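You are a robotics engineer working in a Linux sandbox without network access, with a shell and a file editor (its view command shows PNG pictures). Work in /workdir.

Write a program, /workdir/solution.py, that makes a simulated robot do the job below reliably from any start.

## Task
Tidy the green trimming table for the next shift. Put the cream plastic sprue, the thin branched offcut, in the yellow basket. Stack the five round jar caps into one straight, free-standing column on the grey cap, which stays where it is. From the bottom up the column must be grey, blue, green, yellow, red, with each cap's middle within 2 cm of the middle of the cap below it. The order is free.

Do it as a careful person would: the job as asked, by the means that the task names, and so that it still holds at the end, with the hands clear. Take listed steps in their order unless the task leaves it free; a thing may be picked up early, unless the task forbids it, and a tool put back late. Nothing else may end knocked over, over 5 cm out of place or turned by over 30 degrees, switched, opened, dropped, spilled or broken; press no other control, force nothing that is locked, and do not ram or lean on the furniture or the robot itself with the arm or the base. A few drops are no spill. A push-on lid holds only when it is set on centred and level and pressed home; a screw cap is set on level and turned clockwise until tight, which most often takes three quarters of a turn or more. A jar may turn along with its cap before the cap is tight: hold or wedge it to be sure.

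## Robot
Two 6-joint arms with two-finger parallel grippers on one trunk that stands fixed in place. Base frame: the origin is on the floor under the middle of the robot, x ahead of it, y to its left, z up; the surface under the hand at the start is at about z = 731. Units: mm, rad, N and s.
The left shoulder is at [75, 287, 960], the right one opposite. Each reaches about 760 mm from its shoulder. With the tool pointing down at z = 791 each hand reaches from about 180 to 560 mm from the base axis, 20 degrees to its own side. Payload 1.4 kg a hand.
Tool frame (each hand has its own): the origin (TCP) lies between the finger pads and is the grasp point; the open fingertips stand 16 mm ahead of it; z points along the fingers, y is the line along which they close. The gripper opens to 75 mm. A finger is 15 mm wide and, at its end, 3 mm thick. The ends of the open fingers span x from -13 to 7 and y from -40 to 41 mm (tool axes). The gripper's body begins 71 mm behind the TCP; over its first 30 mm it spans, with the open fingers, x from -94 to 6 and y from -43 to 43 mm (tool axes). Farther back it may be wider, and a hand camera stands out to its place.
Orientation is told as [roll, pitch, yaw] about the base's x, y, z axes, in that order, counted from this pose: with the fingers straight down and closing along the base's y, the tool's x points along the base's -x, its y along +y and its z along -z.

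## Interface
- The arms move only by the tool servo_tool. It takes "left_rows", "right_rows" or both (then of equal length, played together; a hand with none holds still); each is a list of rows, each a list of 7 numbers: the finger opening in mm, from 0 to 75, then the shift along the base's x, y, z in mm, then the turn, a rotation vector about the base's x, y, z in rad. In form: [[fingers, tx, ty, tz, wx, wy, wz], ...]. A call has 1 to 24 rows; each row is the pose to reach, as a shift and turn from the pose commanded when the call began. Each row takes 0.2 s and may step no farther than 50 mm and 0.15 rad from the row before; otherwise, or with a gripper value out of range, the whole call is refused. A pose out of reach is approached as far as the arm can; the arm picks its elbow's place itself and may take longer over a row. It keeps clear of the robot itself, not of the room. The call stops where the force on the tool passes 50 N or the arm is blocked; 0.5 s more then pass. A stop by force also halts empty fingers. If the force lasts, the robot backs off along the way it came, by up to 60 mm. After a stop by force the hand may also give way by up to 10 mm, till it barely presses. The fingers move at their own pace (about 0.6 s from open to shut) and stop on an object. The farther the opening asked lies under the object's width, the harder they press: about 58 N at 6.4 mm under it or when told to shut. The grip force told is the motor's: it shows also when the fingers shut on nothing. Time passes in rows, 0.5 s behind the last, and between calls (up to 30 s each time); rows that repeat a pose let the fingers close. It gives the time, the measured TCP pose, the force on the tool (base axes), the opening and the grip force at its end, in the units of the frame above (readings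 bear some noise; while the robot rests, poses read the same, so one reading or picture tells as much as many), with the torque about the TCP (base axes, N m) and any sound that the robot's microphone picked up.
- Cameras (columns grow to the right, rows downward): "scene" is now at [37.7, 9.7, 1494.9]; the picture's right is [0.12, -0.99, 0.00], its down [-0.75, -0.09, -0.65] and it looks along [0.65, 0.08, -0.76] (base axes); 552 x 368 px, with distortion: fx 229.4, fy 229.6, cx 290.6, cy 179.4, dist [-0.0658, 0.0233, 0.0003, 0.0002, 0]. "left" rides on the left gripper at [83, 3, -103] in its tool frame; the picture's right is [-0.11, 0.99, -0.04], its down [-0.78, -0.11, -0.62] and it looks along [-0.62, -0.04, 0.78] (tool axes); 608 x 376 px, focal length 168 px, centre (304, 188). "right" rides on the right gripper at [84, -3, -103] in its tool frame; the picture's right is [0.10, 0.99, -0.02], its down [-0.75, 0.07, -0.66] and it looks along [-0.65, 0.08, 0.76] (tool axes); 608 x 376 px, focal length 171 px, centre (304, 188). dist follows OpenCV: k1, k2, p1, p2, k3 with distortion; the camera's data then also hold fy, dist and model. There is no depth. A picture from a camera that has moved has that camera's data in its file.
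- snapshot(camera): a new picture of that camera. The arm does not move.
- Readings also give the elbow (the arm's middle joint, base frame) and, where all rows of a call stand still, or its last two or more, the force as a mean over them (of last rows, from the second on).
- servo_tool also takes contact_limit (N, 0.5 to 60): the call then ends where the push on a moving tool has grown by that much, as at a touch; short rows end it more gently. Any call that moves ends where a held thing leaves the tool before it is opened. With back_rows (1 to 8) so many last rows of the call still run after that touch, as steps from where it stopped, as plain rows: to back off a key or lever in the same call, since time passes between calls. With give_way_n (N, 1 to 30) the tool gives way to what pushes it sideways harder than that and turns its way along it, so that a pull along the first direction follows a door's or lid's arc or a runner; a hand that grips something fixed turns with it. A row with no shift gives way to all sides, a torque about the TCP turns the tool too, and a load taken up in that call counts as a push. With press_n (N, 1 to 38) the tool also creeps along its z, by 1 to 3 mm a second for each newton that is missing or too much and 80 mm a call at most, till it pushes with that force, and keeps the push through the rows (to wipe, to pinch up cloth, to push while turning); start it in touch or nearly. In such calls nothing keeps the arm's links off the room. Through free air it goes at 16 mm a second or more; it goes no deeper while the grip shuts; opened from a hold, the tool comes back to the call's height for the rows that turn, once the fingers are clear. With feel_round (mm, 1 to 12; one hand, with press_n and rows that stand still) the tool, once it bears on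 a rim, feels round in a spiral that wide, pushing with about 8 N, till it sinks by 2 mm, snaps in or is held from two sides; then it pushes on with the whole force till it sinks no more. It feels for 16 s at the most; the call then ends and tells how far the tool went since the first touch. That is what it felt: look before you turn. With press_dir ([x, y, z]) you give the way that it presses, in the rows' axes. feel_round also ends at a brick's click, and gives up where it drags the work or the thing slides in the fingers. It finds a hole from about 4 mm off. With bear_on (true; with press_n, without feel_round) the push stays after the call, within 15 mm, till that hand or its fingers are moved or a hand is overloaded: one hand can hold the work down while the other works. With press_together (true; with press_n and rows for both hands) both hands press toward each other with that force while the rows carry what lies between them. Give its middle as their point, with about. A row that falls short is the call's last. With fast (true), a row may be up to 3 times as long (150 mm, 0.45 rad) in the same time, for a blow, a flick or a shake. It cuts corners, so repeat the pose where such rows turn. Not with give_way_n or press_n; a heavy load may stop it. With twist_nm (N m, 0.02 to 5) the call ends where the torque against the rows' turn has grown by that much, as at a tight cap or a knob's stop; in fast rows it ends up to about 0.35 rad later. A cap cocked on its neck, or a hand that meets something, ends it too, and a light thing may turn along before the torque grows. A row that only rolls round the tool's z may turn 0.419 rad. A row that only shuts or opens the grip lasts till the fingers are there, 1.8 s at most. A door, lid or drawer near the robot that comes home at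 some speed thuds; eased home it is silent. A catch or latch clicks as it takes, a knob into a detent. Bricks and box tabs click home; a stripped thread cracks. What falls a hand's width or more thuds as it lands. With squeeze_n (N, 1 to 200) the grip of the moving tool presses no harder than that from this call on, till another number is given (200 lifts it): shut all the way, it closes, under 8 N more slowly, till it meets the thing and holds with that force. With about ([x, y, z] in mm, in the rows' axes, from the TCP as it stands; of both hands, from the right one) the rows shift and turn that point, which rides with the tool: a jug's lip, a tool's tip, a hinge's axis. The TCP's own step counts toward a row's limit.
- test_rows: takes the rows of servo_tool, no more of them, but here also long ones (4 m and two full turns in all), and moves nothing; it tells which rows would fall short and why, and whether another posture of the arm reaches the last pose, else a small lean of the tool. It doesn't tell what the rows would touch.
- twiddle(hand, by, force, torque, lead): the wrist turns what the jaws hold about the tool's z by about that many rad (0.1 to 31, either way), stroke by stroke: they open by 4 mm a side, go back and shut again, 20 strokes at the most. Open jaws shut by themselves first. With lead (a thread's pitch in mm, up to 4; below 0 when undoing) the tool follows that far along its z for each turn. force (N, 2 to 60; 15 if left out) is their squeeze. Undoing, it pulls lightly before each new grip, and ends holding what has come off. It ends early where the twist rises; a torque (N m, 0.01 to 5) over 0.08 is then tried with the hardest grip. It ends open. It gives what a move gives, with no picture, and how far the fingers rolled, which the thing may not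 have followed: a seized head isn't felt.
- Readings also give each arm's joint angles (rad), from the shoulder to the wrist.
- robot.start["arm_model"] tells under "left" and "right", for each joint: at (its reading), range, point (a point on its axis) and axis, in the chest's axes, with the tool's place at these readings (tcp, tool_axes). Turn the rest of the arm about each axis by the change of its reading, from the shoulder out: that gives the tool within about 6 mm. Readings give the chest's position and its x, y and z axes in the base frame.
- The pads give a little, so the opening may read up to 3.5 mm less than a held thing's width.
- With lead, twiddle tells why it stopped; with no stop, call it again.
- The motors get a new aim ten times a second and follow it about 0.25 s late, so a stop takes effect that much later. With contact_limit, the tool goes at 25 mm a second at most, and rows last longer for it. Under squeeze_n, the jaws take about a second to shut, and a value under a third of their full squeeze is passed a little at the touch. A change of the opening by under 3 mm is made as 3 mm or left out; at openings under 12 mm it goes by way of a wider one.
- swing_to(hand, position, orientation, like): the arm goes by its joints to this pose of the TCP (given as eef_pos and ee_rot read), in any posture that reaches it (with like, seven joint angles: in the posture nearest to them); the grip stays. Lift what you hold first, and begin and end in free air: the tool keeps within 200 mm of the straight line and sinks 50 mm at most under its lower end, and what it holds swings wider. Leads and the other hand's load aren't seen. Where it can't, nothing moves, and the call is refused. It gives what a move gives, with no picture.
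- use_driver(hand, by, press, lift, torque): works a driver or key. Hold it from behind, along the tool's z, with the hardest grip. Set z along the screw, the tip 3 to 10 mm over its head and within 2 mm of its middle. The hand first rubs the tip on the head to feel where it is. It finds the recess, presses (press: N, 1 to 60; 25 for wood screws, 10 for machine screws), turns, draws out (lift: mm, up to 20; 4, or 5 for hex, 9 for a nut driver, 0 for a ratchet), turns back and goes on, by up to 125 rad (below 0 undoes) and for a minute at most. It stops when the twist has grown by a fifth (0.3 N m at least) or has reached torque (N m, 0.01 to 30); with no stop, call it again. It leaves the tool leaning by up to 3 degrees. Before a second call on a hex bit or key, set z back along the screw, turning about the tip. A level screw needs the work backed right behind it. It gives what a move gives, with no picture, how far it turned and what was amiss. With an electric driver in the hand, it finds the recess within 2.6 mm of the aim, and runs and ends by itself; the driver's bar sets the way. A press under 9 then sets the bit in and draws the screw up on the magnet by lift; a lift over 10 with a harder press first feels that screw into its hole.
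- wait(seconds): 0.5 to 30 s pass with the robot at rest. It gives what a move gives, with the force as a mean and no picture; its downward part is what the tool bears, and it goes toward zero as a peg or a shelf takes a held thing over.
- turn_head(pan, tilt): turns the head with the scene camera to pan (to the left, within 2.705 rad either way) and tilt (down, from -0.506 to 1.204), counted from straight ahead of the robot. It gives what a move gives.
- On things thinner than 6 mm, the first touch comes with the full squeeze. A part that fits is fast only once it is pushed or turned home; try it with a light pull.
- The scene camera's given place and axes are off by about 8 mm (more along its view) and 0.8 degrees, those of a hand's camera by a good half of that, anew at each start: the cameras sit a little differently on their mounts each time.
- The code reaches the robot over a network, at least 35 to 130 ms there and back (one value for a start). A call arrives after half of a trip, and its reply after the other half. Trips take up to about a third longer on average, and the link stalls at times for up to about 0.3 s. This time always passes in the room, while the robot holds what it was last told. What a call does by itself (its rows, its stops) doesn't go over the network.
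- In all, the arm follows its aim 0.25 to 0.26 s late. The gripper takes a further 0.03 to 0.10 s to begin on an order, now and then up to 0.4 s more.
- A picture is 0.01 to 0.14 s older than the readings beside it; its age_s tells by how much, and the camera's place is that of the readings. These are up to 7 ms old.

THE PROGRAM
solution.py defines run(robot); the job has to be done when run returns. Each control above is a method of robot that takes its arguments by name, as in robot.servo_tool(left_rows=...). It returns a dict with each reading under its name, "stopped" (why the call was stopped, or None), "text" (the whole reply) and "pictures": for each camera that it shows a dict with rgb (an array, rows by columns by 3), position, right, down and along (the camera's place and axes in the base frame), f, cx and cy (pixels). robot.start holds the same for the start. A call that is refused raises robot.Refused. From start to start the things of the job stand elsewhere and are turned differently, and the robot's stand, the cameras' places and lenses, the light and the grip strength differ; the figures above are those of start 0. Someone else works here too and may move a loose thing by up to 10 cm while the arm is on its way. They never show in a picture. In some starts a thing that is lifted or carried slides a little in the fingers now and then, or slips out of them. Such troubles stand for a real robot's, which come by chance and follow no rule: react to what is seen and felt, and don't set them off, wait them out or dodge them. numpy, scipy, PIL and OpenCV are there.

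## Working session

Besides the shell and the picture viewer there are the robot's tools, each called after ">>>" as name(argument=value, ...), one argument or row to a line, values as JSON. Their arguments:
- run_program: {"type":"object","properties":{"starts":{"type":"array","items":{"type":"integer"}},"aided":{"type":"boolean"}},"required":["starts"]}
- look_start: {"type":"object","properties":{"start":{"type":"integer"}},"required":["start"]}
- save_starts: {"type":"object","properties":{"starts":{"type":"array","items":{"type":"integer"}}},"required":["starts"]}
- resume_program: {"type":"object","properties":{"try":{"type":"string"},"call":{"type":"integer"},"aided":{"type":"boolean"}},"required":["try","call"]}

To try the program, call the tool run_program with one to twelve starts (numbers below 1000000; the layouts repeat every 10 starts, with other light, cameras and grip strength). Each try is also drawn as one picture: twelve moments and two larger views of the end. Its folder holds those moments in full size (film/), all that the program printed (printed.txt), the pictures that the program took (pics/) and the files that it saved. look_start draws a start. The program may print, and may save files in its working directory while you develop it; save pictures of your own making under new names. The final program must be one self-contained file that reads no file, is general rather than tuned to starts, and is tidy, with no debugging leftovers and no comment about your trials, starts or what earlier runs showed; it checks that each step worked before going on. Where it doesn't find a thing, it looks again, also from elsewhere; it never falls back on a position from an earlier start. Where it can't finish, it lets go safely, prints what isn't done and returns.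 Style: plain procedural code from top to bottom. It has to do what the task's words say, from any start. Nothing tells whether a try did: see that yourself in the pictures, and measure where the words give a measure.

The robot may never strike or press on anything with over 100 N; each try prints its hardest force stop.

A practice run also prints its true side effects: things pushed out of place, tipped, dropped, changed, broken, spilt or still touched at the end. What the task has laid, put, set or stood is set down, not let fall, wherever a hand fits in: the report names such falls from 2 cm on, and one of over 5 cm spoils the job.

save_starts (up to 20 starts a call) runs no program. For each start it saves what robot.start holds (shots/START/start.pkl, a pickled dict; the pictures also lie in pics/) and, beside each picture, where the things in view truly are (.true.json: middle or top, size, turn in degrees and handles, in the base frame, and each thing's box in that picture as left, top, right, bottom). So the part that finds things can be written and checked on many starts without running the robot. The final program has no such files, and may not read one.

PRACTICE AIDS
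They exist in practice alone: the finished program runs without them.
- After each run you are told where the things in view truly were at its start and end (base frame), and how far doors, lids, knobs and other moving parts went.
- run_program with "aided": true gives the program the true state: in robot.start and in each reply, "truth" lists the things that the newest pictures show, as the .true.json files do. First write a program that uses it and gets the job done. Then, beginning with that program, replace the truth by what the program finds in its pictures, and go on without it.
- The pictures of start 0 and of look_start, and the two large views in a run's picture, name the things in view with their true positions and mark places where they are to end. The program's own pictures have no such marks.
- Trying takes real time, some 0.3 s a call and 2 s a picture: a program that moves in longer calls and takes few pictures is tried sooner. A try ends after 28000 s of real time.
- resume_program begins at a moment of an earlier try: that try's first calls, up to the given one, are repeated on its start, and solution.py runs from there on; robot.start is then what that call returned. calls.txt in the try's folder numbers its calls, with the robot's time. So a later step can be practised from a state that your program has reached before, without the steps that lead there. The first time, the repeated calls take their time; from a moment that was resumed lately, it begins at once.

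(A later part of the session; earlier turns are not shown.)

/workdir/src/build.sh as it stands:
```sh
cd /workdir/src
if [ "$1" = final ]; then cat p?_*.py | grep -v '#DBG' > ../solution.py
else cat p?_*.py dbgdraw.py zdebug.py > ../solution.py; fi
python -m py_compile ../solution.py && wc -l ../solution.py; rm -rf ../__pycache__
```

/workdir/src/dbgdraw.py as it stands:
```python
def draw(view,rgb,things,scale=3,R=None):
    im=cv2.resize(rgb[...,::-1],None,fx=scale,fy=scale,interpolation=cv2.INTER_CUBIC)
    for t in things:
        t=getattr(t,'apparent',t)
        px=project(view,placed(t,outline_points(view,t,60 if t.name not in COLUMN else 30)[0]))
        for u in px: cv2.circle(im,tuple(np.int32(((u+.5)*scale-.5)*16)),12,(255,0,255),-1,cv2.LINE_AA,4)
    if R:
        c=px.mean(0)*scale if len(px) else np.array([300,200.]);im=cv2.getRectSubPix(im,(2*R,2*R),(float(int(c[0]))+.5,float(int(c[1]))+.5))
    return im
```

```bash
cd /workdir && cat build.sh && wc -l src/* && cat src/p0_head.py src/p1_shapes.py
```

```text
cat: build.sh: No such file or directory
```

```bash
cd /workdir && cat src/p2_vision.py
```

```text
# Vision

def edge_map(lab):
    """The colour gradient's structure tensor, scaled so that each distinct edge has a strength of about 1."""
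    down, right = np.gradient(ndimage.gaussian_filter(lab, (0.8, 0.8, 0)), axis=(0, 1))
    tensor = np.stack([(right * right).sum(-1), (right * down).sum(-1), (down * down).sum(-1)])
    return tensor / (ndimage.gaussian_filter(ndimage.maximum_filter(tensor[0] + tensor[2], 3), 1.0) + 6)


def make_view(picture):
    lab = cv2.cvtColor(picture["rgb"].astype(np.float32) / 255, cv2.COLOR_RGB2Lab)
    return SimpleNamespace(
        eye=np.array(picture["position"], float), tcp=None,
        axes=np.array([picture["right"], picture["down"], picture["along"]], float),
        focal=np.array([picture["f"], picture.get("fy", picture["f"])]),
        centre=np.array([picture["cx"], picture["cy"]]) - 0.5, dist=picture.get("dist", np.zeros(5)),
        lab=lab, edges=edge_map(lab))


def project(view, points):
    local = (points - view.eye) @ view.axes.T
    x, y = np.moveaxis(local[..., :2] / np.maximum(local[..., 2:], 5.0), -1, 0)
    k1, k2, p1, p2, k3 = view.dist
    r2 = np.minimum(x * x + y * y, 3.0)
    radial = 1 + r2 * (k1 + r2 * (k2 + r2 * k3))
    bent = (x * radial + 2 * p1 * x * y + p2 * (r2 + 2 * x * x), y * radial + 2 * p2 * x * y + p1 * (r2 + 2 * y * y))
    return np.stack(bent, axis=-1) * view.focal + view.centre


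def sample(image, pixels):
    return ndimage.map_coordinates(image, [pixels[..., 1], pixels[..., 0]], order=1)


def edge_strength(edges, pixels, normals):
    """How much more the colour changes along the normals than across them."""
    xx, xy, yy = (sample(layer, pixels) for layer in edges)
    x, y = normals[..., 0], normals[..., 1]
    across = xx * x * x + 2 * xy * x * y + yy * y * y
    return np.maximum(np.sqrt(abs(across)) - np.sqrt(abs(xx + yy - across)), 0)


def all_round(support):
    """A mean of an outline's support that is low where a whole stretch of it has none."""
    stretches = ndimage.uniform_filter1d(support, support.shape[-1] // 5, mode="wrap")
    return np.exp(np.log(stretches + 0.01).mean(-1))


def tint(view, name):
    """For each pixel, how well its colour suits the named thing, from 0 to 1."""
    light, a, b = np.moveaxis(view.lab, -1, 0)
    thin_and_pale = ndimage.white_tophat(light - 0.7 * np.hypot(a, b), 7 if view.tcp is None else 15) - 9
    a, b = np.array([a, b]) * 70 / (light + 20)
    blue, red, yellow = -b - 13, a - 0.5 * abs(b) - 7, np.minimum(b + 0.9 * a, b - 2 * a) - 17
    dull, greenness = -np.maximum.reduce([blue, red, yellow]), -a - 11
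    excess = {
        "blue": blue, "red": red, "yellow": yellow, "basket": yellow + 3, "fingers": 40 - light,
        "table": np.minimum(dull, greenness),
        "green": np.minimum(dull, np.maximum(greenness, 1)),
        "grey": np.minimum(dull, np.maximum(-greenness, 0)),
        "sprue": np.minimum(thin_and_pale, dull + 25)}[name]
    if name in COLUMN and view.tcp is not None:
        glare = np.minimum.reduce([light - 50, a + 8, dull])
        excess = np.maximum(excess, np.minimum(glare, 2))
    return np.clip(0.5 + excess / 8, 0, 1)


def colour_match(view, colours, thing, shifts):
    points = placed(thing, thing.body[np.linspace(0, len(thing.body) - 1, 30).astype(int)])
    return sample(colours, project(view, points + shifts[..., None, :])).mean(-1)


def outline_points(view, thing, count):
    """Points spread evenly over the visible outline, each paired with a second one just beside it."""
    segments = thing.outline(view, thing)
    ends = project(view, placed(thing, segments))
    lengths = np.r_[0, np.cumsum(np.minimum(np.linalg.norm(ends[:, 1] - ends[:, 0], axis=-1), 400))]
    marks = np.interp((np.arange(count) + 0.5) / count * lengths[-1], lengths, np.arange(len(lengths)))
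    first, second = np.moveaxis(segments[marks.astype(int)], 1, 0)
    pairs = np.stack([first + (marks % 1 + more)[:, None] * (second - first) for more in (0, 0.01)])
    pixels = project(view, placed(thing, pairs[0]))
    return pairs[:, np.all((pixels > 3) & (pixels < np.array(view.lab.shape[1::-1]) - 4), axis=-1)]


def pixels_and_normals(view, points, neighbours):
    pixels = project(view, points)
    return pixels, unit(project(view, neighbours) - pixels)[..., ::-1] * [1, -1]


def search(view, guesses, shifts):
    """The guess, moved by one of the shifts, whose colour and outline suit the picture best."""
    colours, best, best_score = tint(view, guesses[0].name), guesses[0], 0.0
    for guess in guesses:
        scores = colour_match(view, colours, guess, shifts)
        likely, scores = shifts[scores > 0.4], scores[scores > 0.4]
        points, neighbours = placed(guess, outline_points(view, guess, 48))
        if len(points) >= 16 and len(likely):
            pixels, normals = pixels_and_normals(view, points + likely[:, None], neighbours + likely[:, None])
            scores = scores ** 2 * all_round(edge_strength(view.edges, pixels, normals))
            if scores.max() > best_score:
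                best, best_score = changed(guess, place=guess.place + likely[scores.argmax()]), scores.max()
    return changed(best, coarse=best_score) #DBG
    return best


def refine(view, guess, shift, lean=0.0, yaw=0.0, scale=0.0, window=3.0):
    """Fits a thing's outline to the picture's edges; shift, lean, yaw and scale say how unsure the guess is.

    The result's lean is how far the camera is turned, about the TCP, from where the view has it.
    Its quality runs from 0 to 1.
    """
    spread = np.array([*shift, lean, lean, yaw, scale])

    def varied(values):
        change = values * spread
        axes = turned(-change[3:6] * LEVEL) @ turned(change[3:6] * UP) @ guess.axes
        return changed(guess, place=guess.place + change[:3], axes=axes, size=guess.size * (1 + change[6]))

    def misfit(values):
        return np.sum((project(view, placed(varied(values), pairs[0])) - targets) * normals, axis=-1)

    values = np.zeros(7)
    for width in np.geomspace(window, 1.2, 7):
        pairs = outline_points(view, varied(values), 120)
        if pairs.shape[1] < 40:
            return changed(guess, quality=0.0, lean=np.zeros(3))
        pixels, normals = pixels_and_normals(view, *placed(varied(values), pairs))
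        steps = np.linspace(-2 * width, 2 * width, 61)
        profile = edge_strength(view.edges, pixels[:, None] + steps[:, None] * normals[:, None], normals[:, None])
        peaks = profile * (profile >= ndimage.maximum_filter1d(profile, 5, mode="constant", cval=np.inf))
        nearest = (np.sqrt(peaks) * np.exp(-0.5 * (steps / width) ** 2)).argmax(1)
        clear = peaks[np.arange(len(nearest)), nearest]
        targets = pixels + steps[nearest, None] * normals
        weights = clear / np.sqrt(1 + (2 * steps[nearest] / width) ** 2)
        values = least_squares(lambda trial: np.r_[weights * misfit(trial), trial], values, method="lm").x
    seen, lean = varied(values), (values * spread)[3:6] * LEVEL
    quality = all_round(clear * np.exp(-0.5 * misfit(values) ** 2))
    seen.apparent = seen; seen.edge = quality #DBG
    quality *= colour_match(view, tint(view, seen.name), seen, np.zeros(3))
    pivot = seen.place if view.tcp is None else view.tcp
    return changed(seen, place=pivot + turned(lean) @ (seen.place - pivot), axes=turned(lean) @ seen.axes,
                   lean=lean, quality=quality)


def outer_edges(view, name):
    """For the basket, the view without the many edges that lie within its outline."""
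    if name != "basket":
        return view
    within = ndimage.binary_erosion(ndimage.binary_fill_holes(tint(view, name) > 0.5), iterations=3)
    return changed(view, edges=view.edges * ~within)


def find_on_table(view, name, size, height, taken):
    """Searches the whole view for a thing with green around it, away from the places that are taken."""
    view = outer_edges(view, name)
    step = 6 if name == "basket" else 3
    xs, ys = np.arange(140, 960, step), np.arange(-560, 560, step)
    spots = lattice(xs, ys, [height])
    pixels = project(view, spots + 8 * UP)
    green = sample(tint(view, "table"), pixels).reshape(len(xs), len(ys))
    likely = ndimage.uniform_filter(green, int(2.2 * size[0] / step)).ravel() > 0.4
    likely &= sample(ndimage.uniform_filter(tint(view, name), 9), pixels) > (0.1 if name == "sprue" else 0.4)
    for place in taken:
        likely &= apart(spots, place) > 25
    middle = np.median(spots[likely], axis=0) if likely.any() else spots[0]
    variants = [(0, 1)] if name in COLUMN else lattice(np.arange(24) * np.pi / 24, [0.94, 1, 1.06])
    guesses = [new_thing(name, middle, np.array(size) * scale, turned(yaw * UP)) for yaw, scale in variants]
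    return refine(view, search(view, guesses, spots[likely] - middle), (20, 20, 0), yaw=0.1, scale=0.05, window=2.0)


def find_near(view, thing, radius, depth, lean=0.02):
    """Searches a hand's view for a thing within radius to the side and depth above or below its place."""
    view = outer_edges(view, thing.name)
    yaws = [0] if thing.name in COLUMN else [-0.1, -0.05, 0, 0.05, 0.1]
    guesses = [changed(thing, place=thing.place + height * UP, axes=turned(yaw * UP) @ thing.axes)
               for yaw, height in lattice(yaws, np.linspace(-depth, depth, 2 * int(depth / 4) + 1))]
    guess = search(view, guesses, disc(radius, 1.7))
    return refine(view, guess, (20, 20, 10), lean=lean, yaw=0.1, window=5.0 if thing.name == "basket" else 3.0)


def column_offsets(view, top):
    """From the top down, how far each cap is off the one below it; inf where that one is not seen."""
    offsets, upper = [], top
    for name in reversed(COLUMN[:COLUMN.index(top.name)]):
        wall = np.concatenate([ring(0.5, height) for height in (0.2, 0.45, 0.7)])
        near_wall = wall[wall @ unit((view.eye - upper.place) * LEVEL) > 0.3]
        guess = changed(top, name=name, place=upper.place - top.size[2] * UP, outline=foot_outline, body=near_wall)
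        lower_cap = refine(view, search(view, [guess], disc(22, 1.0)), (5, 5, 0), window=1.5)
        note("below", name, lower_cap.place - upper.place, "q", lower_cap.quality * 100) #DBG
        offsets.append(apart(lower_cap.place, upper.place) if lower_cap.quality > 0.12 else np.inf)
        upper = lower_cap
    return offsets


def holds_sprue(view, basket):
    """Whether something thin and not yellow lies on the part of the basket's floor that is in sight."""
    floor = lattice(np.linspace(-0.36, 0.36, 60), np.linspace(-0.32, 0.32, 40), [0.05])
    eye = (view.eye - basket.place) @ basket.axes / basket.size
    in_sight = abs(floor + (eye - floor) / eye[2])[:, :2].max(1) < 0.43
    pale = sample(ndimage.black_tophat(view.lab[..., 2], 11), project(view, placed(basket, floor[in_sight])))
    note("in basket", np.mean(pale > 13) * 100) #DBG
    return np.mean(pale > 13) > 0.015


def mount_error(view, tcp, axes):
    """How far, in tool axes, the open fingers appear from where the camera's data put them."""
    fingers, sight = new_thing("fingers", tcp, (1, 1, 1), axes), unit(tcp - view.eye)
    guesses = [changed(fingers, place=tcp + depth * sight) for depth in range(-12, 13, 3)]
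    guess = search(view, guesses, disc(15, 0.7) @ view.axes)
    found = refine(view, guess, (5, 5, 5), lean=0.006, yaw=0.006)
    view.q = found.quality #DBG
    return (found.place - tcp) @ axes if found.quality > 0.4 else None
```

```bash
cd /workdir && cat src/p3_plan.py src/p4_motion.py
```

```text
# Reach and room

def tool_axes(yaw, tilt):
    """Fingers down and closing level, with their tips tilted outward in the direction yaw."""
    yaw, tilt = np.broadcast_arrays(yaw, tilt)
    turns = Rotation.from_euler("ZY", np.stack([yaw.ravel(), -tilt.ravel()], axis=-1)).as_matrix()
    return turns.reshape(yaw.shape + (3, 3)) @ FINGERS_DOWN


def bearing(hand, point):
    offset = point - SHOULDER[hand]
    return np.arctan2(offset[..., 1], offset[..., 0])


def reach_margin(job, hand, place, axes):
    """Roughly how many mm a tool pose lies within the arm's length and joint ranges."""
    axes = axes @ job.lean[hand].T
    wrist = place + axes @ [-44.0, 0.0, -166.3] - SHOULDER[hand]
    outward = unit(wrist * LEVEL)
    pitch = np.arctan2(np.sum(axes[..., 2] * outward, -1), -axes[..., 2, 2])
    ahead, above = apart(wrist, 0) - 20 - 74 * np.sin(pitch), wrist[..., 2] + 74 * np.cos(pitch)
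    span = np.hypot(ahead, above)
    bend = np.arccos(np.clip((span ** 2 + 252.2 ** 2 - 264 ** 2) / (2 * span * 252.2), -1, 1))
    wrist_pitch = np.pi / 2 - pitch + np.arctan2(above, ahead) - bend - 0.24
    across = outward * np.cos(pitch)[..., None] + UP * np.sin(pitch)[..., None]
    roll = np.arccos(np.clip(-np.sum(axes[..., 0] * across, -1), -1, 1))
    return np.minimum.reduce([512 - span, ahead - 110, 150 * (1.5 - abs(wrist_pitch)), 150 * (1.9 - roll)])


def hand_points(opening, load=None):
    """Points on the fingers, the gripper's body, its camera and its load, in tool axes."""
    depths = [-71, -62, -52, -40, -20, 0, 16]
    z, back, outer, side = lattice(np.linspace(-71, 16, 12), np.linspace(0, 1, 4), [0, 1], [-1, 1]).T
    x = 6 - back * np.interp(z, depths, [100, 100, 70, 54, 35, 22, 11])
    y = side * (opening / 2 + outer * np.interp(z, depths, [36, 36, 27, 19, 11, 6, 3]))
    body = lattice([-44, 6], np.linspace(-50, 50, 7), [-71, -90, -110])
    camera = lattice(np.linspace(0, 104, 9), [-14, 0, 14], [-98, -124])
    return np.concatenate([np.stack([x, y, z], axis=-1), body, camera] + ([placed(load, load.body)] if load else []))


def expected(job, hand, name):
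    """A surveyed thing, moved to where this hand's readings will have it."""
    return changed(job.things[name], place=job.things[name].place + job.offset.get(hand, 0))


def obstacles(job, hand, without=()):
    """The surveyed things as a cloud of points that also fills the space beneath them."""
    things = [expected(job, hand, name) for name in job.things if name not in without]
    points = np.concatenate([placed(thing, thing.body) for thing in things] + [np.zeros((1, 3))])
    return cKDTree(np.concatenate([points - drop * UP for drop in range(0, 70, 12)]))


def room(cloud, places, axes, points):
    """For each tool pose, the smallest gap between the tool's points and the cloud, up to 30 mm."""
    moved = places[..., None, :] + points @ np.swapaxes(axes, -1, -2)
    return np.minimum(cloud.query(moved, distance_upper_bound=30)[0].min(-1), 30)


def grip_point(thing, axes):
    """Where the TCP must be to take the sprue by its stalk or a cap by its wall."""
    height, back = (0.87 * thing.size[2], 5) if thing.name == "sprue" else (19, 9)
    return thing.place + height * UP - back * axes[..., 2] * LEVEL


def grip_options(job, hand, thing, cloud):
    """For each tilt, the best tool axes at a thing and their merit, which is -inf out of reach."""
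    yaws = np.radians(np.arange(-70, 71, 10))
    axes = tool_axes(bearing(hand, thing.place) + yaws, TILTS[:, None])
    places = grip_point(thing, axes)
    reach = np.minimum(reach_margin(job, hand, places, axes), reach_margin(job, hand, places + 60 * UP, axes))
    gap = room(cloud, places, axes, hand_points(grip_of(thing).opening))
    reach = np.minimum(reach, (places + axes @ HAND_CAMERA)[..., 2] - thing.place[2] - 30)
    merit = np.where(reach > 0, 0.7 * np.minimum(reach, 20) + 2 * np.minimum(gap, 18) - 8 * abs(yaws), -np.inf)
    return axes[np.arange(len(TILTS)), merit.argmax(1)], merit.max(1)


def plan_carry(job, name, goals):
    """The hand, and its axes at both ends, that best bring a thing level to one of the goals; None if none can."""
    best = None
    for hand in HANDS:
        thing = expected(job, hand, name)
        pick_axes, pick_merit = grip_options(job, hand, thing, obstacles(job, hand, [name]))
        cloud = obstacles(job, hand, [name, COLUMN[job.built - 1]])
        for goal in goals + job.offset.get(hand, 0):
            put_axes, put_merit = grip_options(job, hand, changed(thing, place=goal), cloud)
            merit = pick_merit + put_merit - 25 * abs(TILTS - BEST_TILT)
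            if merit.max() > (best.merit if best else -np.inf):
                tilt = merit.argmax()
                best = SimpleNamespace(hand=hand, goal=goal, pick=pick_axes[tilt], put=put_axes[tilt], merit=merit[tilt])
    return best


def plan_drop(job, hand, sprue, basket):
    """The tool pose that brings the held sprue lowest into the basket with the most room and reach to spare."""
    yaw, tilt = lattice(np.radians([-24, -12, -6, 0, 6, 12, 24]), np.radians(np.arange(10, 71, 2))).T
    axes = tool_axes(bearing(hand, basket.place) + yaw, tilt)
    limbs = placed(sprue, sprue.body) @ np.swapaxes(axes, 1, 2)
    landed = 7 - limbs[..., 2].min(1)
    lowest = np.maximum(landed, 30 - (axes @ HAND_CAMERA)[:, 2])
    spread = (limbs @ basket.axes)[..., :2]

    x, y, lift, turn = lattice(np.arange(-75, 76, 5), np.arange(-50, 51, 5), [0, 8, 16], np.arange(len(axes))).T
    turn, spots = turn.astype(int), np.stack([x, y], axis=-1)
    places = basket.place + spots @ basket.axes.T[:2] + (lowest[turn] + lift)[:, None] * UP
    extent = np.maximum(spots + spread.max(1)[turn], -spots - spread.min(1)[turn]) + 3
    inside = ((BASKET_NECK[0] * basket.size)[:2] - extent).min(1)
    fall = (places - basket.place + (axes @ placed(sprue, 0.2 * UP))[turn])[:, 2] - 0.2 * sprue.size[2] - 3
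    reach = np.minimum(*(reach_margin(job, hand, places + height * UP, axes[turn]) for height in (0, 65)))
    merit = 14 * np.log(np.clip(inside, 1, 30)) + 4 * np.log(np.clip(reach, 1, 20)) - 0.022 * fall ** 2 - 8 * abs(yaw[turn])
    options = np.flatnonzero((reach > 0) & (inside > 5) & (fall < 42))
    options = options[np.argsort(-merit[options])][:6000]
    gap = room(obstacles(job, hand, ["sprue"]), places[options], axes[turn[options]], hand_points(SPRUE_GRIP.release))
    if not np.any(gap > 7):
        return None
    best = options[np.where(gap > 7, merit[options] + 14 * np.log(np.clip(gap, 1, 22)), -np.inf).argmax()]
    note("drop", "gap", gap[options == best][0], "inside", inside[best], "reach", reach[best], "fall", fall[best], "air", (lowest - landed)[turn[best]] + lift[best], "tilt", np.degrees(tilt[turn[best]]), "yaw", np.degrees(yaw[turn[best]]), np.flatnonzero(options == best)[0], len(options)) #DBG
    return places[best], axes[turn[best]]


# Motion

def read_pose(job, hand):
    turn = Rotation.from_euler("xyz", job.reading[hand + "_ee_rot"]).as_matrix()
    return np.array(job.reading[hand + "_eef_pos"], float), turn @ FINGERS_DOWN


def pose(job, hand):
    """The tool's place and axes, with the lean that its camera has shown."""
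    place, axes = read_pose(job, hand)
    return place, axes @ job.lean[hand]


def move(job, hand, place, axes=None, step=28.0):
    """Commands a straight move that begins and ends gently."""
    start, start_axes = job.aim[hand]
    end_axes = start_axes if axes is None else axes @ job.lean[hand].T
    change = np.r_[place - start, Rotation.from_matrix(end_axes @ start_axes.T).as_rotvec()]
    rows_needed = max(np.linalg.norm(change[:3]) / step, np.linalg.norm(change[3:]) / 0.09)
    calls = int(rows_needed / 23) + 1
    shares = np.r_[(1 - np.cos(np.linspace(0, np.pi, int(rows_needed / calls) + 2)[1:])) / 2, 1] / calls
    rows = [[job.fingers[hand], *(share * change).tolist()] for share in shares]
    for _ in range(calls):
        job.reading = job.robot.servo_tool(**{hand + "_rows": rows})
        if job.reading["stopped"]:
            job.aim[hand] = read_pose(job, hand)
            raise Setback(f"the {hand} hand was stopped: {job.reading['stopped']}")
    job.aim[hand] = (place, end_axes)


def rise(job, hand, height):
    move(job, hand, job.aim[hand][0] + height * UP, step=10.0)


def travel(job, hand, place, axes):
    """Moves to a pose, as low as the things on the way allow."""
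    start, start_axes = job.aim[hand][0], pose(job, hand)[1]
    turn = Rotation.from_matrix(axes @ start_axes.T).as_rotvec()
    places, turns = np.linspace(start, place, 50), turned(np.linspace(0 * turn, turn, 50)) @ start_axes
    cloud, points, lift = obstacles(job, hand), hand_points(job.reading[hand + "_opening"], job.load), 0
    while room(cloud, places + lift * UP, turns, points).min() < 20:
        lift += 6
    if lift:
        note("lift", lift) #DBG
        rise(job, hand, lift)
        move(job, hand, place + lift * UP, axes)
    move(job, hand, place, axes)


def lower(job, hand, place):
    """Goes down onto a place in ever shorter steps; returns how far above it the tool stopped.

    The arm is soft, so a touch shows as a command that sinks while the tool does not. Friction in the joints
    does the same for a while, so the farther from the place, the more of it is needed to count as a touch.
    """
    track = []
    while True:
        aim, here = job.aim[hand][0], pose(job, hand)[0]
        height = here[2] - place[2]
        track.append((aim[2], height))
        pushed = max(level for level, earlier in track if earlier < height + 1.2) - aim[2]
        note("   lower", place - here, "lag", here[2] - aim[2], "pushed", pushed) #DBG
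        if height < 1.8 or pushed > min(2 * height - 4, 20) or here[2] - aim[2] > 28:
            return height
        sideways = (0.7 if pushed < 2 else 0.3) * (place - here) * LEVEL
        move(job, hand, aim + sideways - np.clip(0.4 * (height - 6), 2, 15) * UP, step=6.0)


def set_fingers(job, hand, opening, **squeeze):
    job.fingers[hand] = opening
    job.reading = job.robot.servo_tool(**{hand + "_rows": [[opening, 0, 0, 0, 0, 0, 0]] * 4}, **squeeze)


def rest(job, hand):
    """Takes a hand out of the head camera's way."""
    if np.linalg.norm(job.aim[hand][0] - REST[hand]) > 1:
        job.fingers[hand] = OPEN
        travel(job, hand, REST[hand], tool_axes(bearing(hand, REST[hand]), 0.0))
```

```bash
cd /workdir && cat src/p5_look.py src/p6_job.py; cat src/zdebug.py src/dbgdraw.py
```

```text
# Looking

def hand_view(job, hand):
    """A hand's picture, corrected for the camera's seat on the gripper and for the tool's lean."""
    picture = job.robot.snapshot(camera=hand)["pictures"][hand]
    view = make_view(picture)
    view.rgb = picture["rgb"] #DBG
    view.tcp, axes = read_pose(job, hand)
    if job.fingers[hand] == OPEN and len(job.mount[hand]) < 5:
        error = mount_error(view, view.tcp, axes)
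        note("mount", error, view.q * 100) #DBG
        job.mount[hand] += [] if error is None else [error]
    seat = axes @ np.median(job.mount[hand] or [np.zeros(3)], axis=0)
    lean = axes @ job.lean[hand] @ axes.T
    return changed(view, eye=view.tcp + lean @ (view.eye - seat - view.tcp), axes=view.axes @ lean.T)


def head_view(job, pan, tilt):
    job.reading = job.robot.turn_head(pan=pan, tilt=tilt)
    picture = job.robot.snapshot(camera="scene")["pictures"]["scene"]
    return changed(make_view(picture), rgb=picture["rgb"]) #DBG
    return make_view(picture)


def sight(job, hand, view, thing, radius, depth):
    """Measures a thing in a hand's view. A cap lies level, so it also shows how the tool leans."""
    found = find_near(view, thing, radius, depth, lean=0.02 if hand in job.offset else 0.05)
    note("sight", thing.name, found.place, "off", found.place - thing.place, "lean", np.degrees(found.lean @ pose(job, hand)[1]), "q", found.quality * 100); keep(view, [found]) #DBG
    if found.quality < (0.3 if thing.name in COLUMN else 0.18):
        raise Setback(f"the {hand} hand does not see the {thing.name} thing where it was")
    if thing.name in COLUMN:
        job.lean[hand] = job.lean[hand] @ turned(found.lean @ pose(job, hand)[1])
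    return found


def survey(job, needed):
    """Finds the things that lie open on the table, looking in other ways while a needed one is missing."""
    for hand in HANDS:
        rest(job, hand)
    names = ["basket", *COLUMN[job.built - 1:]] + ([] if job.sprue_stowed else ["sprue"])
    things = {}
    for pan, tilt in HEAD_LOOKS:
        view = head_view(job, pan, tilt)
        for name in names:
            if name not in things:
                level = job.built - 1 if name == COLUMN[job.built - 1] else 0
                taken = [things[cap].place for cap in COLUMN if cap in things]
                thing = find_on_table(view, name, USUAL_SIZE.get(name, job.cap_size), job.table + level * job.cap_size[2], taken)
                note("survey", name, thing.place, thing.size[0], "q", thing.quality * 100) #DBG
                if thing.quality > (0.24 if name == "sprue" else 0.41):
                    things[name] = changed(thing, size=job.cap_size) if name in COLUMN else thing
        if all(name in things for name in needed):
            job.things = things
            return
    raise Setback("not found: " + ", ".join(name for name in needed if name not in things))


def calibrate(job, hand):
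    """Looks at a cap from ever closer, to learn the table's height and how this hand's readings are off."""
    name = min((name for name in COLUMN[job.built:] if name in job.things),
               key=lambda name: abs(apart(job.things[name].place, SHOULDER[hand]) - 500) + 200 * (name == "green"))
    cap = job.things[name]
    options = tool_axes(bearing(hand, cap.place), TILTS)
    reach = reach_margin(job, hand, cap.place + 60 * UP, options)
    axes = options[(np.minimum(reach, 20) - 25 * abs(TILTS - BEST_TILT)).argmax()]
    for distance, radius, depth in ((120, 85, 70), (45, 20, 20), (10, 8, 8)):
        move(job, hand, cap.place + 50 * UP - distance * axes[:, 2], axes)
        cap = sight(job, hand, hand_view(job, hand), cap, radius, depth)
    if not job.offset:
        job.table = cap.place[2]
    rise(job, hand, 70)
    job.things = {}
    survey(job, [name])
    job.offset[hand] = cap.place - job.things[name].place
    note("offset", hand, job.offset[hand], "lean", np.degrees(Rotation.from_matrix(job.lean[hand]).as_rotvec())) #DBG


# Handling

def grip_of(thing):
    return SPRUE_GRIP if thing.name == "sprue" else CAP_GRIP


def in_tool_axes(job, hand, thing):
    place, axes = pose(job, hand)
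    return changed(thing, place=(thing.place - place) @ axes, axes=axes.T @ thing.axes)


def check_hold(job, hand):
    least, most = grip_of(job.load).widths
    note("hold", job.reading[hand + "_opening"]) #DBG
    if not least < job.reading[hand + "_opening"] < most:
        name, job.load = job.load.name, None
        raise Setback(f"the {name} thing is not in the fingers")


def measure_load(job, hand, view):
    """Finds how the held thing now sits in the fingers."""
    check_hold(job, hand)
    place, axes = pose(job, hand)
    guess = changed(job.load, place=place + axes @ job.load.place, axes=axes @ job.load.axes)
    found = find_near(view, guess, 8, 8, lean=0.05)
    back = turned(-found.lean)
    found = changed(found, place=place + back @ (found.place - place), axes=back @ found.axes)
    note("load", in_tool_axes(job, hand, found).place, "off", found.place - guess.place, "up", np.degrees(found.axes[:2, 2]), "q", found.quality * 100); keep(view, [found]) #DBG
    if found.quality > 0.3:
        job.load = in_tool_axes(job, hand, found)


def approach(job, hand, name, axes):
    """Brings the hand over a surveyed thing and returns that thing as measured from there."""
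    thing = expected(job, hand, name)
    travel(job, hand, grip_point(thing, axes) + 25 * UP - 45 * axes[:, 2], axes)
    thing = sight(job, hand, hand_view(job, hand), thing, 30, 16)
    move(job, hand, grip_point(thing, axes) + 28 * UP - 14 * axes[:, 2], axes)
    return sight(job, hand, hand_view(job, hand), thing, 10, 8)


def pick_up(job, hand, thing):
    grip, axes = grip_of(thing), pose(job, hand)[1]
    set_fingers(job, hand, grip.opening)
    if lower(job, hand, grip_point(thing, axes)) > 7:
        raise Setback(f"something is in the way at the {thing.name} thing")
    set_fingers(job, hand, 0.0, squeeze_n=grip.force)
    job.load, job.taken_from = in_tool_axes(job, hand, thing), (hand, *pose(job, hand))
    note("picked", job.load.place) #DBG
    job.load.place[1] = 0
    check_hold(job, hand)
    job.things.pop(thing.name, None)
    rise(job, hand, 32)
    check_hold(job, hand)


def let_go(job, hand, height):
    set_fingers(job, hand, grip_of(job.load).release)
    job.load = None
    rise(job, hand, height)


def set_down(job, hand, place, axes):
    """Sets the held thing on the table, with the TCP at a given place."""
    travel(job, hand, place + 35 * UP, axes)
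    lower(job, hand, place - 5 * UP)
    let_go(job, hand, 50)


def set_on_column(job, hand, base, axes):
    """Sets the held cap on the column's top cap; returns both as they were then seen."""
    def seat():
        return base.place + base.size[2] * UP - axes @ job.load.place

    stand_off = 48 * UP + 10 * unit(-axes[:, 0] * LEVEL)
    travel(job, hand, seat() + stand_off + 8 * UP, axes)
    check_hold(job, hand)
    base = sight(job, hand, hand_view(job, hand), base, 25, 12)
    move(job, hand, seat() + stand_off, axes)
    view = hand_view(job, hand)
    measure_load(job, hand, view)
    base = sight(job, hand, view, base, 8, 4)
    cap = changed(job.load, place=base.place + base.size[2] * UP, axes=np.eye(3))
    if lower(job, hand, seat()) > 10:
        raise Setback("something is in the way at the column")
    let_go(job, hand, 45)
    return base, sight(job, hand, hand_view(job, hand), cap, 20, 4)


def stack_cap(job):
    """Puts the next cap on the column, and seats it anew while it is off the middle."""
    top, name = COLUMN[job.built - 1:job.built + 1]
    survey(job, [top, name])
    plan = plan_carry(job, name, job.things[top].place[None] + job.cap_size[2] * UP)
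    if plan is None:
        return bring_nearer(job, name)
    hand = plan.hand
    note("plan", name, hand, "tilt", np.degrees(np.arccos(-plan.pick[2, 2])), plan.merit) #DBG
    if hand not in job.offset:
        return calibrate(job, hand)
    cap, base = approach(job, hand, name, plan.pick), expected(job, hand, top)
    for tolerance in (6, 8, 12):
        pick_up(job, hand, cap)
        base, cap = set_on_column(job, hand, base, plan.put)
        note("seated", cap.place - base.place) #DBG
        if apart(cap.place, base.place) < tolerance:
            break
    job.things[name] = changed(cap, place=cap.place - job.offset[hand])
    job.built += 1


def stow_sprue(job):
    """Sets the sprue down in the basket."""
    survey(job, ["sprue", "basket"])
    far = {hand: max(apart(expected(job, hand, "basket").place, SHOULDER[hand]) - 45,
                     apart(expected(job, hand, "sprue").place, SHOULDER[hand]) + 20) for hand in HANDS}
    hand = min(HANDS, key=far.get)
    if hand not in job.offset:
        return calibrate(job, hand)
    tilt = np.interp(far[hand], [480, 650], np.radians([25, 50]))
    options, merit = grip_options(job, hand, expected(job, hand, "sprue"), obstacles(job, hand, ["sprue"]))
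    axes = options[(merit - 25 * abs(TILTS - tilt)).argmax()]
    note("sprue", hand, far[hand], np.degrees(tilt), np.degrees(np.arccos(-axes[2, 2]))) #DBG
    pick_up(job, hand, approach(job, hand, "sprue", axes))

    basket = expected(job, hand, "basket")
    inward = unit((SHOULDER[hand] - basket.place) * LEVEL)
    lookout = basket.place + 120 * inward + (basket.size[2] + 75) * UP
    travel(job, hand, lookout, tool_axes(bearing(hand, lookout), tilt - 0.05))
    view = hand_view(job, hand)
    measure_load(job, hand, view)
    basket = sight(job, hand, view, basket, 30, 16)
    job.things["basket"] = changed(basket, place=basket.place - job.offset[hand])
    drop = plan_drop(job, hand, job.load, basket)
    if drop is None:
        raise Setback("no place in the basket is within reach")
    place, axes = drop
    travel(job, hand, place + (basket.size[2] + 20) * UP, axes)
    if lower(job, hand, place) > 15:
        raise Setback("something is in the way at the basket")
    check_hold(job, hand)
    let_go(job, hand, 90)
    keep(hand_view(job, hand), [basket]) #DBG
    job.sprue_stowed = True


def bring_nearer(job, name):
    raise Setback("relay")


def recover(job):
    """Leaves both hands empty and above the things."""
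    for hand in HANDS:
        if job.aim[hand][0][2] < job.table + 130:
            if not job.load:
                set_fingers(job, hand, max(job.fingers[hand], 20.0))
            rise(job, hand, 50)
    if job.load:
        set_down(job, *job.taken_from)


def run(robot):
    job = SimpleNamespace(
        robot=robot, reading=robot.start, fingers=dict.fromkeys(HANDS, OPEN), lean=dict.fromkeys(HANDS, np.eye(3)),
        mount={hand: [] for hand in HANDS}, offset={}, table=735.0, cap_size=np.array(USUAL_SIZE["cap"]),
        things={}, load=None, taken_from=None, sprue_stowed=False, built=1)
    job.aim = {hand: read_pose(job, hand) for hand in HANDS}
    setbacks = 0
    while job.built < len(COLUMN) and setbacks < 5:
        try:
            if job.sprue_stowed:
                stack_cap(job)
            else:
                stow_sprue(job)
        except Setback as setback:
            print(setback)
            note("SETBACK", setback) #DBG
            setbacks += 1
            recover(job)
    for hand in HANDS:
        rest(job, hand)
    head_view(job, *HEAD_LOOKS[0])

import pickle as _pickle, traceback as _tb
class _Spy:
    def __init__(s,r): s._r=r; s.log=[('start',{},r.start)]; s.start=r.start; s.Refused=r.Refused
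    def __getattr__(s,n):
        f=getattr(s._r,n)
        def g(**k):
            r=f(**k); q=dict(r); q['pictures']={c:{a:b for a,b in p.items() if a!='rgb'} for c,p in r.get('pictures',{}).items()}
            s.log.append((n,k,q)); return r
        return g
_run=run
def run(robot):
    global SPY
    SPY=spy=_Spy(robot)
    try: _run(spy)
    except Exception: print(_tb.format_exc())
    spy.log[0]=('start',{},{k:v for k,v in robot.start.items() if k!='pictures'})
    _pickle.dump(spy.log,open('log.pkl','wb'))
    open('notes.txt','w').write('\n'.join(_NOTES)+'\n')
    if _KEPT:
        while len(_KEPT)%10: _KEPT.append(0*_KEPT[0])
        cv2.imwrite('fits.png',np.vstack([np.hstack(_KEPT[i:i+10]) for i in range(0,len(_KEPT),10)]))
_NOTES=[];_KEPT=[]
def note(*a):
    _NOTES.append(f'[{len(SPY.log)-1}] '+' '.join(str(np.round(np.float64(x),1).tolist()).replace(', ',' ') if isinstance(x,(np.ndarray,float,np.floating)) else str(x) for x in a))
def keep(view,things):
    t=things[0]
    im=draw(view,view.rgb,things,2,90) if t.name in COLUMN else cv2.resize(draw(view,view.rgb,things,1,90 if t.name=='sprue' else 150),(180,180),interpolation=cv2.INTER_AREA)
    cv2.putText(im,str(len(SPY.log)-1),(2,12),0,.45,(255,255,255));_KEPT.append(im)
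def draw(view,rgb,things,scale=3,R=None):
    im=cv2.resize(rgb[...,::-1],None,fx=scale,fy=scale,interpolation=cv2.INTER_CUBIC)
    for t in things:
        t=getattr(t,'apparent',t)
        px=project(view,placed(t,outline_points(view,t,60 if t.name not in COLUMN else 30)[0]))
        for u in px: cv2.circle(im,tuple(np.int32(((u+.5)*scale-.5)*16)),12,(255,0,255),-1,cv2.LINE_AA,4)
    if R:
        c=px.mean(0)*scale if len(px) else np.array([300,200.]);im=cv2.getRectSubPix(im,(2*R,2*R),(float(int(c[0]))+.5,float(int(c[1]))+.5))
    return im
```

```bash
cd /workdir && ls . src dev; cat src/build.sh; wc -l src/*.py; cat src/p0_head.py src/p1_shapes.py
```

```text
.:
dev
pics
runs
shots
solution.py
src
start0

dev:
a_main.py
a_main2.py
a_motion.py
b_vision.py
base0.py
bask.py
bask2.py
c.png
capt.py
col.py
crop.py
data.py
geo.py
kin.py
m1.png
m2.png
m3.png
mont.py
reach.py
tips.py
tips2.py
truth.py
z_debug.py

src:
build.sh
dbgdraw.py
p0_head.py
p1_shapes.py
p2_vision.py
p3_plan.py
p4_motion.py
p5_look.py
p6_job.py
rep.py
res.py
t_bask.py
t_caps.py
t_col.py
t_inb.py
t_plan.py
t_survey.py
t_tint.py
zdebug.py
cd /workdir/src
if [ "$1" = final ]; then cat p?_*.py | grep -v '#DBG' > ../solution.py
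else cat p?_*.py dbgdraw.py zdebug.py > ../solution.py; fi
python -m py_compile ../solution.py && wc -l ../solution.py; rm -rf ../__pycache__
    9 src/dbgdraw.py
   69 src/p0_head.py
   62 src/p1_shapes.py
  213 src/p2_vision.py
  119 src/p3_plan.py
   80 src/p4_motion.py
   77 src/p5_look.py
  183 src/p6_job.py
    6 src/rep.py
   14 src/res.py
   20 src/t_bask.py
   22 src/t_caps.py
   18 src/t_col.py
   16 src/t_inb.py
   21 src/t_plan.py
   19 src/t_survey.py
   17 src/t_tint.py
   29 src/zdebug.py
  994 total
"""Puts the sprue in the basket and stacks the jar caps on the grey one.

The head camera finds the things roughly. Before each grip and each release, the hand's own camera
measures them again from close by, relative to the fingers. Lengths are in mm, angles in rad.
"""
from types import SimpleNamespace

import cv2
import numpy as np
from scipy import ndimage
from scipy.optimize import least_squares
from scipy.spatial import cKDTree
from scipy.spatial.transform import Rotation

HANDS = ("left", "right")
COLUMN = ("grey", "blue", "green", "yellow", "red")
UP = np.array([0.0, 0.0, 1.0])
LEVEL = np.array([1.0, 1.0, 0.0])
FINGERS_DOWN = np.diag([-1.0, 1.0, -1.0])
SHOULDER = {"left": np.array([60.0, 300.0, 960.0]), "right": np.array([60.0, -300.0, 960.0])}
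REST = {"left": np.array([230.0, 380.0, 1000.0]), "right": np.array([230.0, -380.0, 1000.0])}
OPEN = 75.0
USUAL_SIZE = {"cap": (45.0, 45.0, 17.3), "sprue": (85.0, 49.5, 47.5), "basket": (220.0, 164.5, 57.0)}
HAND_CAMERA = np.array([90.0, 0.0, -112.0])
HEAD_LOOKS = ((0.0, 1.0), (0.3, 0.9), (-0.3, 1.1))
TILTS, BEST_TILT = np.radians(np.arange(0, 55, 2)), np.radians(20)
CAP_GRIP = SimpleNamespace(opening=68.0, force=20, widths=(37, 52), release=OPEN)
SPRUE_GRIP = SimpleNamespace(opening=40.0, force=15, widths=(3.5, 12), release=26.0)


class Setback(Exception):
    """A step did not work; it is begun again after a fresh look at the table."""


# Geometry

def unit(vectors):
    return vectors / np.maximum(np.linalg.norm(vectors, axis=-1, keepdims=True), 1e-9)


def apart(first, second):
    """Distance as seen from above."""
    return np.linalg.norm((first - second) * LEVEL, axis=-1)


def turned(vector):
    return Rotation.from_rotvec(vector).as_matrix()


def lattice(*ranges):
    """All combinations of the given values, one to a row."""
    return np.stack(np.meshgrid(*ranges, indexing="ij"), axis=-1).reshape(-1, len(ranges)).astype(float)


def disc(radius, step):
    steps = np.arange(-(radius // step), radius // step + 1) * step
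    points = lattice(steps, steps, [0])
    return points[apart(points, 0) <= radius]


def ring(radius, height, count=40):
    angles = np.arange(count) * 2 * np.pi / count
    return np.stack([radius * np.cos(angles), radius * np.sin(angles), np.full(count, height)], axis=-1)


def along(starts, ends, count):
    """Evenly spaced points on each of the lines from starts to ends."""
    return np.linspace(starts, ends, count).reshape(-1, 3)


# Shapes: a thing has a place (the middle of its foot), axes and a size; its points are in units of its size.

CAP_CORNERS = np.concatenate([ring(0.5, 0), ring(0.5, 0.88), ring(0.455, 1)])
SQUARE = np.array([[1, 1, 1], [-1, 1, 1], [-1, -1, 1], [1, -1, 1]])
BASKET_RIM, BASKET_NECK, BASKET_FOOT = SQUARE * [0.5, 0.5, 1], SQUARE * [0.465, 0.455, 1], SQUARE * [0.41, 0.38, 0]
BASKET_CORNERS = np.concatenate([BASKET_RIM, BASKET_RIM * [1, 1, 0.95], BASKET_FOOT])
SPRUE_RADII = np.array([[0.036], [0.031], [0.04], [0.04]])
SPRUE_LIMBS = np.array([[[0, 0, 0.2], [0, 0, 0.98]], [[-0.425, 0, 0.065], [0.425, 0, 0.065]],
                        [[-0.465, -0.42, 0.065], [-0.465, 0.42, 0.065]], [[0.465, -0.42, 0.065], [0.465, 0.42, 0.065]]])


def placed(thing, points):
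    return thing.place + (points * thing.size) @ thing.axes.T


def changed(thing, **changes):
    return SimpleNamespace(**{**vars(thing), **changes})


def convex_outline(view, thing):
    corners = BASKET_CORNERS if thing.name == "basket" else CAP_CORNERS
    pixels = project(view, placed(thing, corners)).astype(np.float32)
    hull = cv2.convexHull(pixels, returnPoints=False).ravel()
    return corners[np.stack([hull, np.roll(hull, -1)], axis=-1)]


def foot_outline(view, cap):
    """The part of a cap's outline that stays in sight under another cap."""
    segments = convex_outline(view, cap)
    return segments[segments[..., 2].min(1) == 0]


def sprue_outline(view, sprue):
    limbs = placed(sprue, SPRUE_LIMBS)
    sight = limbs.mean(1) - view.eye
    radius = np.maximum(SPRUE_RADII * sprue.size[0], 1.5 * np.linalg.norm(sight[1]) / view.focal[0])
    aside = (radius * unit(np.cross(limbs[:, 1] - limbs[:, 0], sight)) @ sprue.axes / sprue.size)[:, None]
    return np.concatenate([SPRUE_LIMBS + aside, SPRUE_LIMBS - aside])


def fingers_outline(_view, _fingers):
    line = np.array([[-29.3, 37.5, -20], [-15.8, 37.5, 0], [-4, 37.5, 14], [5, 38, 16],
                     [5, 40.8, 16], [6, 43.1, 0], [6, 46.4, -15], [6, 53, -30]])
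    segments = np.stack([line[:-1], line[1:]], axis=1)
    return np.concatenate([segments, segments * [1, -1, 1]])


def new_thing(name, place, size, axes=np.eye(3)):
    """A thing with its outline (line segments as seen in a view) and its body (a cloud of points)."""
    if name == "sprue":
        outline, body = sprue_outline, along(SPRUE_LIMBS[:, 0], SPRUE_LIMBS[:, 1], 11)
    elif name == "basket":
        rim, neck, foot = (along(edge, np.roll(edge, 1, 0), 41) for edge in (BASKET_RIM, BASKET_NECK, BASKET_FOOT))
        outline, body = convex_outline, np.concatenate([rim, along(neck, foot, 10)])
    elif name == "fingers":
        outline, body = fingers_outline, lattice([-8, 0], [-39, 39], [-20, -10, 0])
    else:
        outline, body = convex_outline, np.concatenate([ring(r, h, 19) for r, h in lattice([0.15, 0.45], [0.1, 0.5, 0.9])])
    return SimpleNamespace(name=name, outline=outline, body=body, axes=axes,
                           place=np.array(place, float), size=np.array(size, float))
```

```bash
cd /workdir && cat src/res.py src/rep.py src/t_col.py dev/data.py; ls runs* tries* 2>/dev/null | head -50
```

```text
import sys,glob,pickle,re,numpy as np
N=('sprue','basket','blue','grey','green','yellow','red')
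for r in sorted(glob.glob(f'/workdir/runs/{sys.argv[1]}_start*')):
    L=pickle.load(open(r+'/log.pkl','rb'))
    S=[x[2]['truth'] for x in L if x[0]=='snapshot' and x[1]['camera']=='scene' and x[2].get('truth')]
    notes=open(r+'/notes.txt').read()
    line=r.split('/')[-1]
    if S:
        A,B=dict(zip(N,S[0])),dict(zip(N,S[-1]));c=lambda T,n:np.array(T[n]['centre'])
        col=[c(B,n) for n in ('grey','blue','green','yellow','red')];d=np.diff(col,axis=0)
        line+=f" offs {np.hypot(d[:,0],d[:,1]).round().astype(int)} dz {d[:,2].astype(int)} tot {np.hypot(*(col[-1]-col[0])[:2]):.0f} grey {np.linalg.norm(c(A,'grey')-c(B,'grey')):.0f} bask {np.linalg.norm(c(A,'basket')-c(B,'basket')):.0f} spr {(c(B,'sprue')-c(B,'basket')).astype(int)}"
    line+=' seat '+' '.join('%.0f'%np.hypot(float(a),float(b)) for a,b in re.findall(r'seated \[(\S+) (\S+)',notes))
    line+=' | '+' '.join(re.findall(r'(?:fall|gap|inside) \d+',notes))
    print(line,re.findall(r'(\[\d+\]) SETBACK (.*)',notes) or '')
import sys,re,glob,numpy as np
for r in sys.argv[1:]:
    L=[l for l in open(r+'/notes.txt').read().split('\n') if not re.search(r'\] (survey|mount|hold)',l)]
    for i,l in enumerate(L):
        if ' lower' in l and ' lower' in L[i+1]: continue
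        print(l)
import sys,time,glob,re;sys.path.insert(0,'/workdir/dev')
for f in ('p0_head','p1_shapes','p2_vision','dbgdraw'): exec(open(f'/workdir/src/{f}.py').read())
from data import *
Q=[]
def note(*a): Q.append(int(round(a[-1])))
for r in sorted(glob.glob('/workdir/runs/00[489]_start*')):
    A=load(r);S=[d for d in A if d['cam']=='scene'];Q.clear()
    for D in (S[0],S[-1]):
        v=make_view(D['pic']);T=dict(zip(NAMES,D['truth']))
        holds_sprue(v,find_on_table(v,'basket',USUAL_SIZE['basket'],735,[]))
    D=[d for d in A if d['cam']!='scene'][-1];v=make_view(D['pic']);p,R=rpose(D['reading'],D['cam']);v.eye-=R@mount_error(v,p,R);v.tcp=p
    t=T['red'];f=new_thing('red',np.r_[t['centre'][:2],t['foot_top_z'][0]],USUAL_SIZE['cap'])
    for i in range(3):
        f=find_near(v,f,30,16,.05);C=turned(f.lean);v.eye=p+C@(v.eye-p);v.axes=v.axes@C.T
    o=column_offsets(v,f)
    d=np.diff([T[n]['centre'] for n in COLUMN],axis=0)
    print(r[-11:],Q[:2],np.round(o[::-1]),'true',np.hypot(d[:,0],d[:,1]).round(),Q[:1:-1])
print(np.min([[shot(s)[h+'_eef_pos'][2] for h in HANDS] for s in range(40)]))
import pickle,glob,cv2,numpy as np
from scipy.spatial.transform import Rotation as Rot
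DOWN=np.diag([-1.,1,-1])
NAMES=('sprue','basket','blue','grey','green','yellow','red')
def rpose(r,h): return np.array(r[h+'_eef_pos']),Rot.from_euler('xyz',r[h+'_ee_rot']).as_matrix()@DOWN
def load(run):
    L=pickle.load(open(f'{run}/log.pkl','rb'));files=sorted(glob.glob(f'{run}/pics/*.png'),key=lambda f:int(f.split('/')[-1].split('_')[0]))[3:];out=[];k=0
    for i,(n,a,r) in enumerate(L):
        if 'left_eef_pos' in r: last=r
        if n=='snapshot':
            c=a['camera'];p=dict(r['pictures'][c]);assert c in files[k]
            p['rgb']=cv2.imread(files[k])[...,::-1].copy();out.append(dict(call=i,cam=c,pic=p,reading=last,truth=r.get('truth'),file=files[k]));k+=1
    return out
def shot(s): return pickle.load(open(f'/workdir/shots/{s}/start.pkl','rb'))
runs:
002_start0
003_start0
004_start0
004_start2
004_start3
004_start7
006_start1
006_start4
006_start5
006_start6
006_start8
006_start9
007_start10
007_start12
008_start10
008_start12
009_start11
009_start12
009_start13
009_start14
009_start15
009_start16
```

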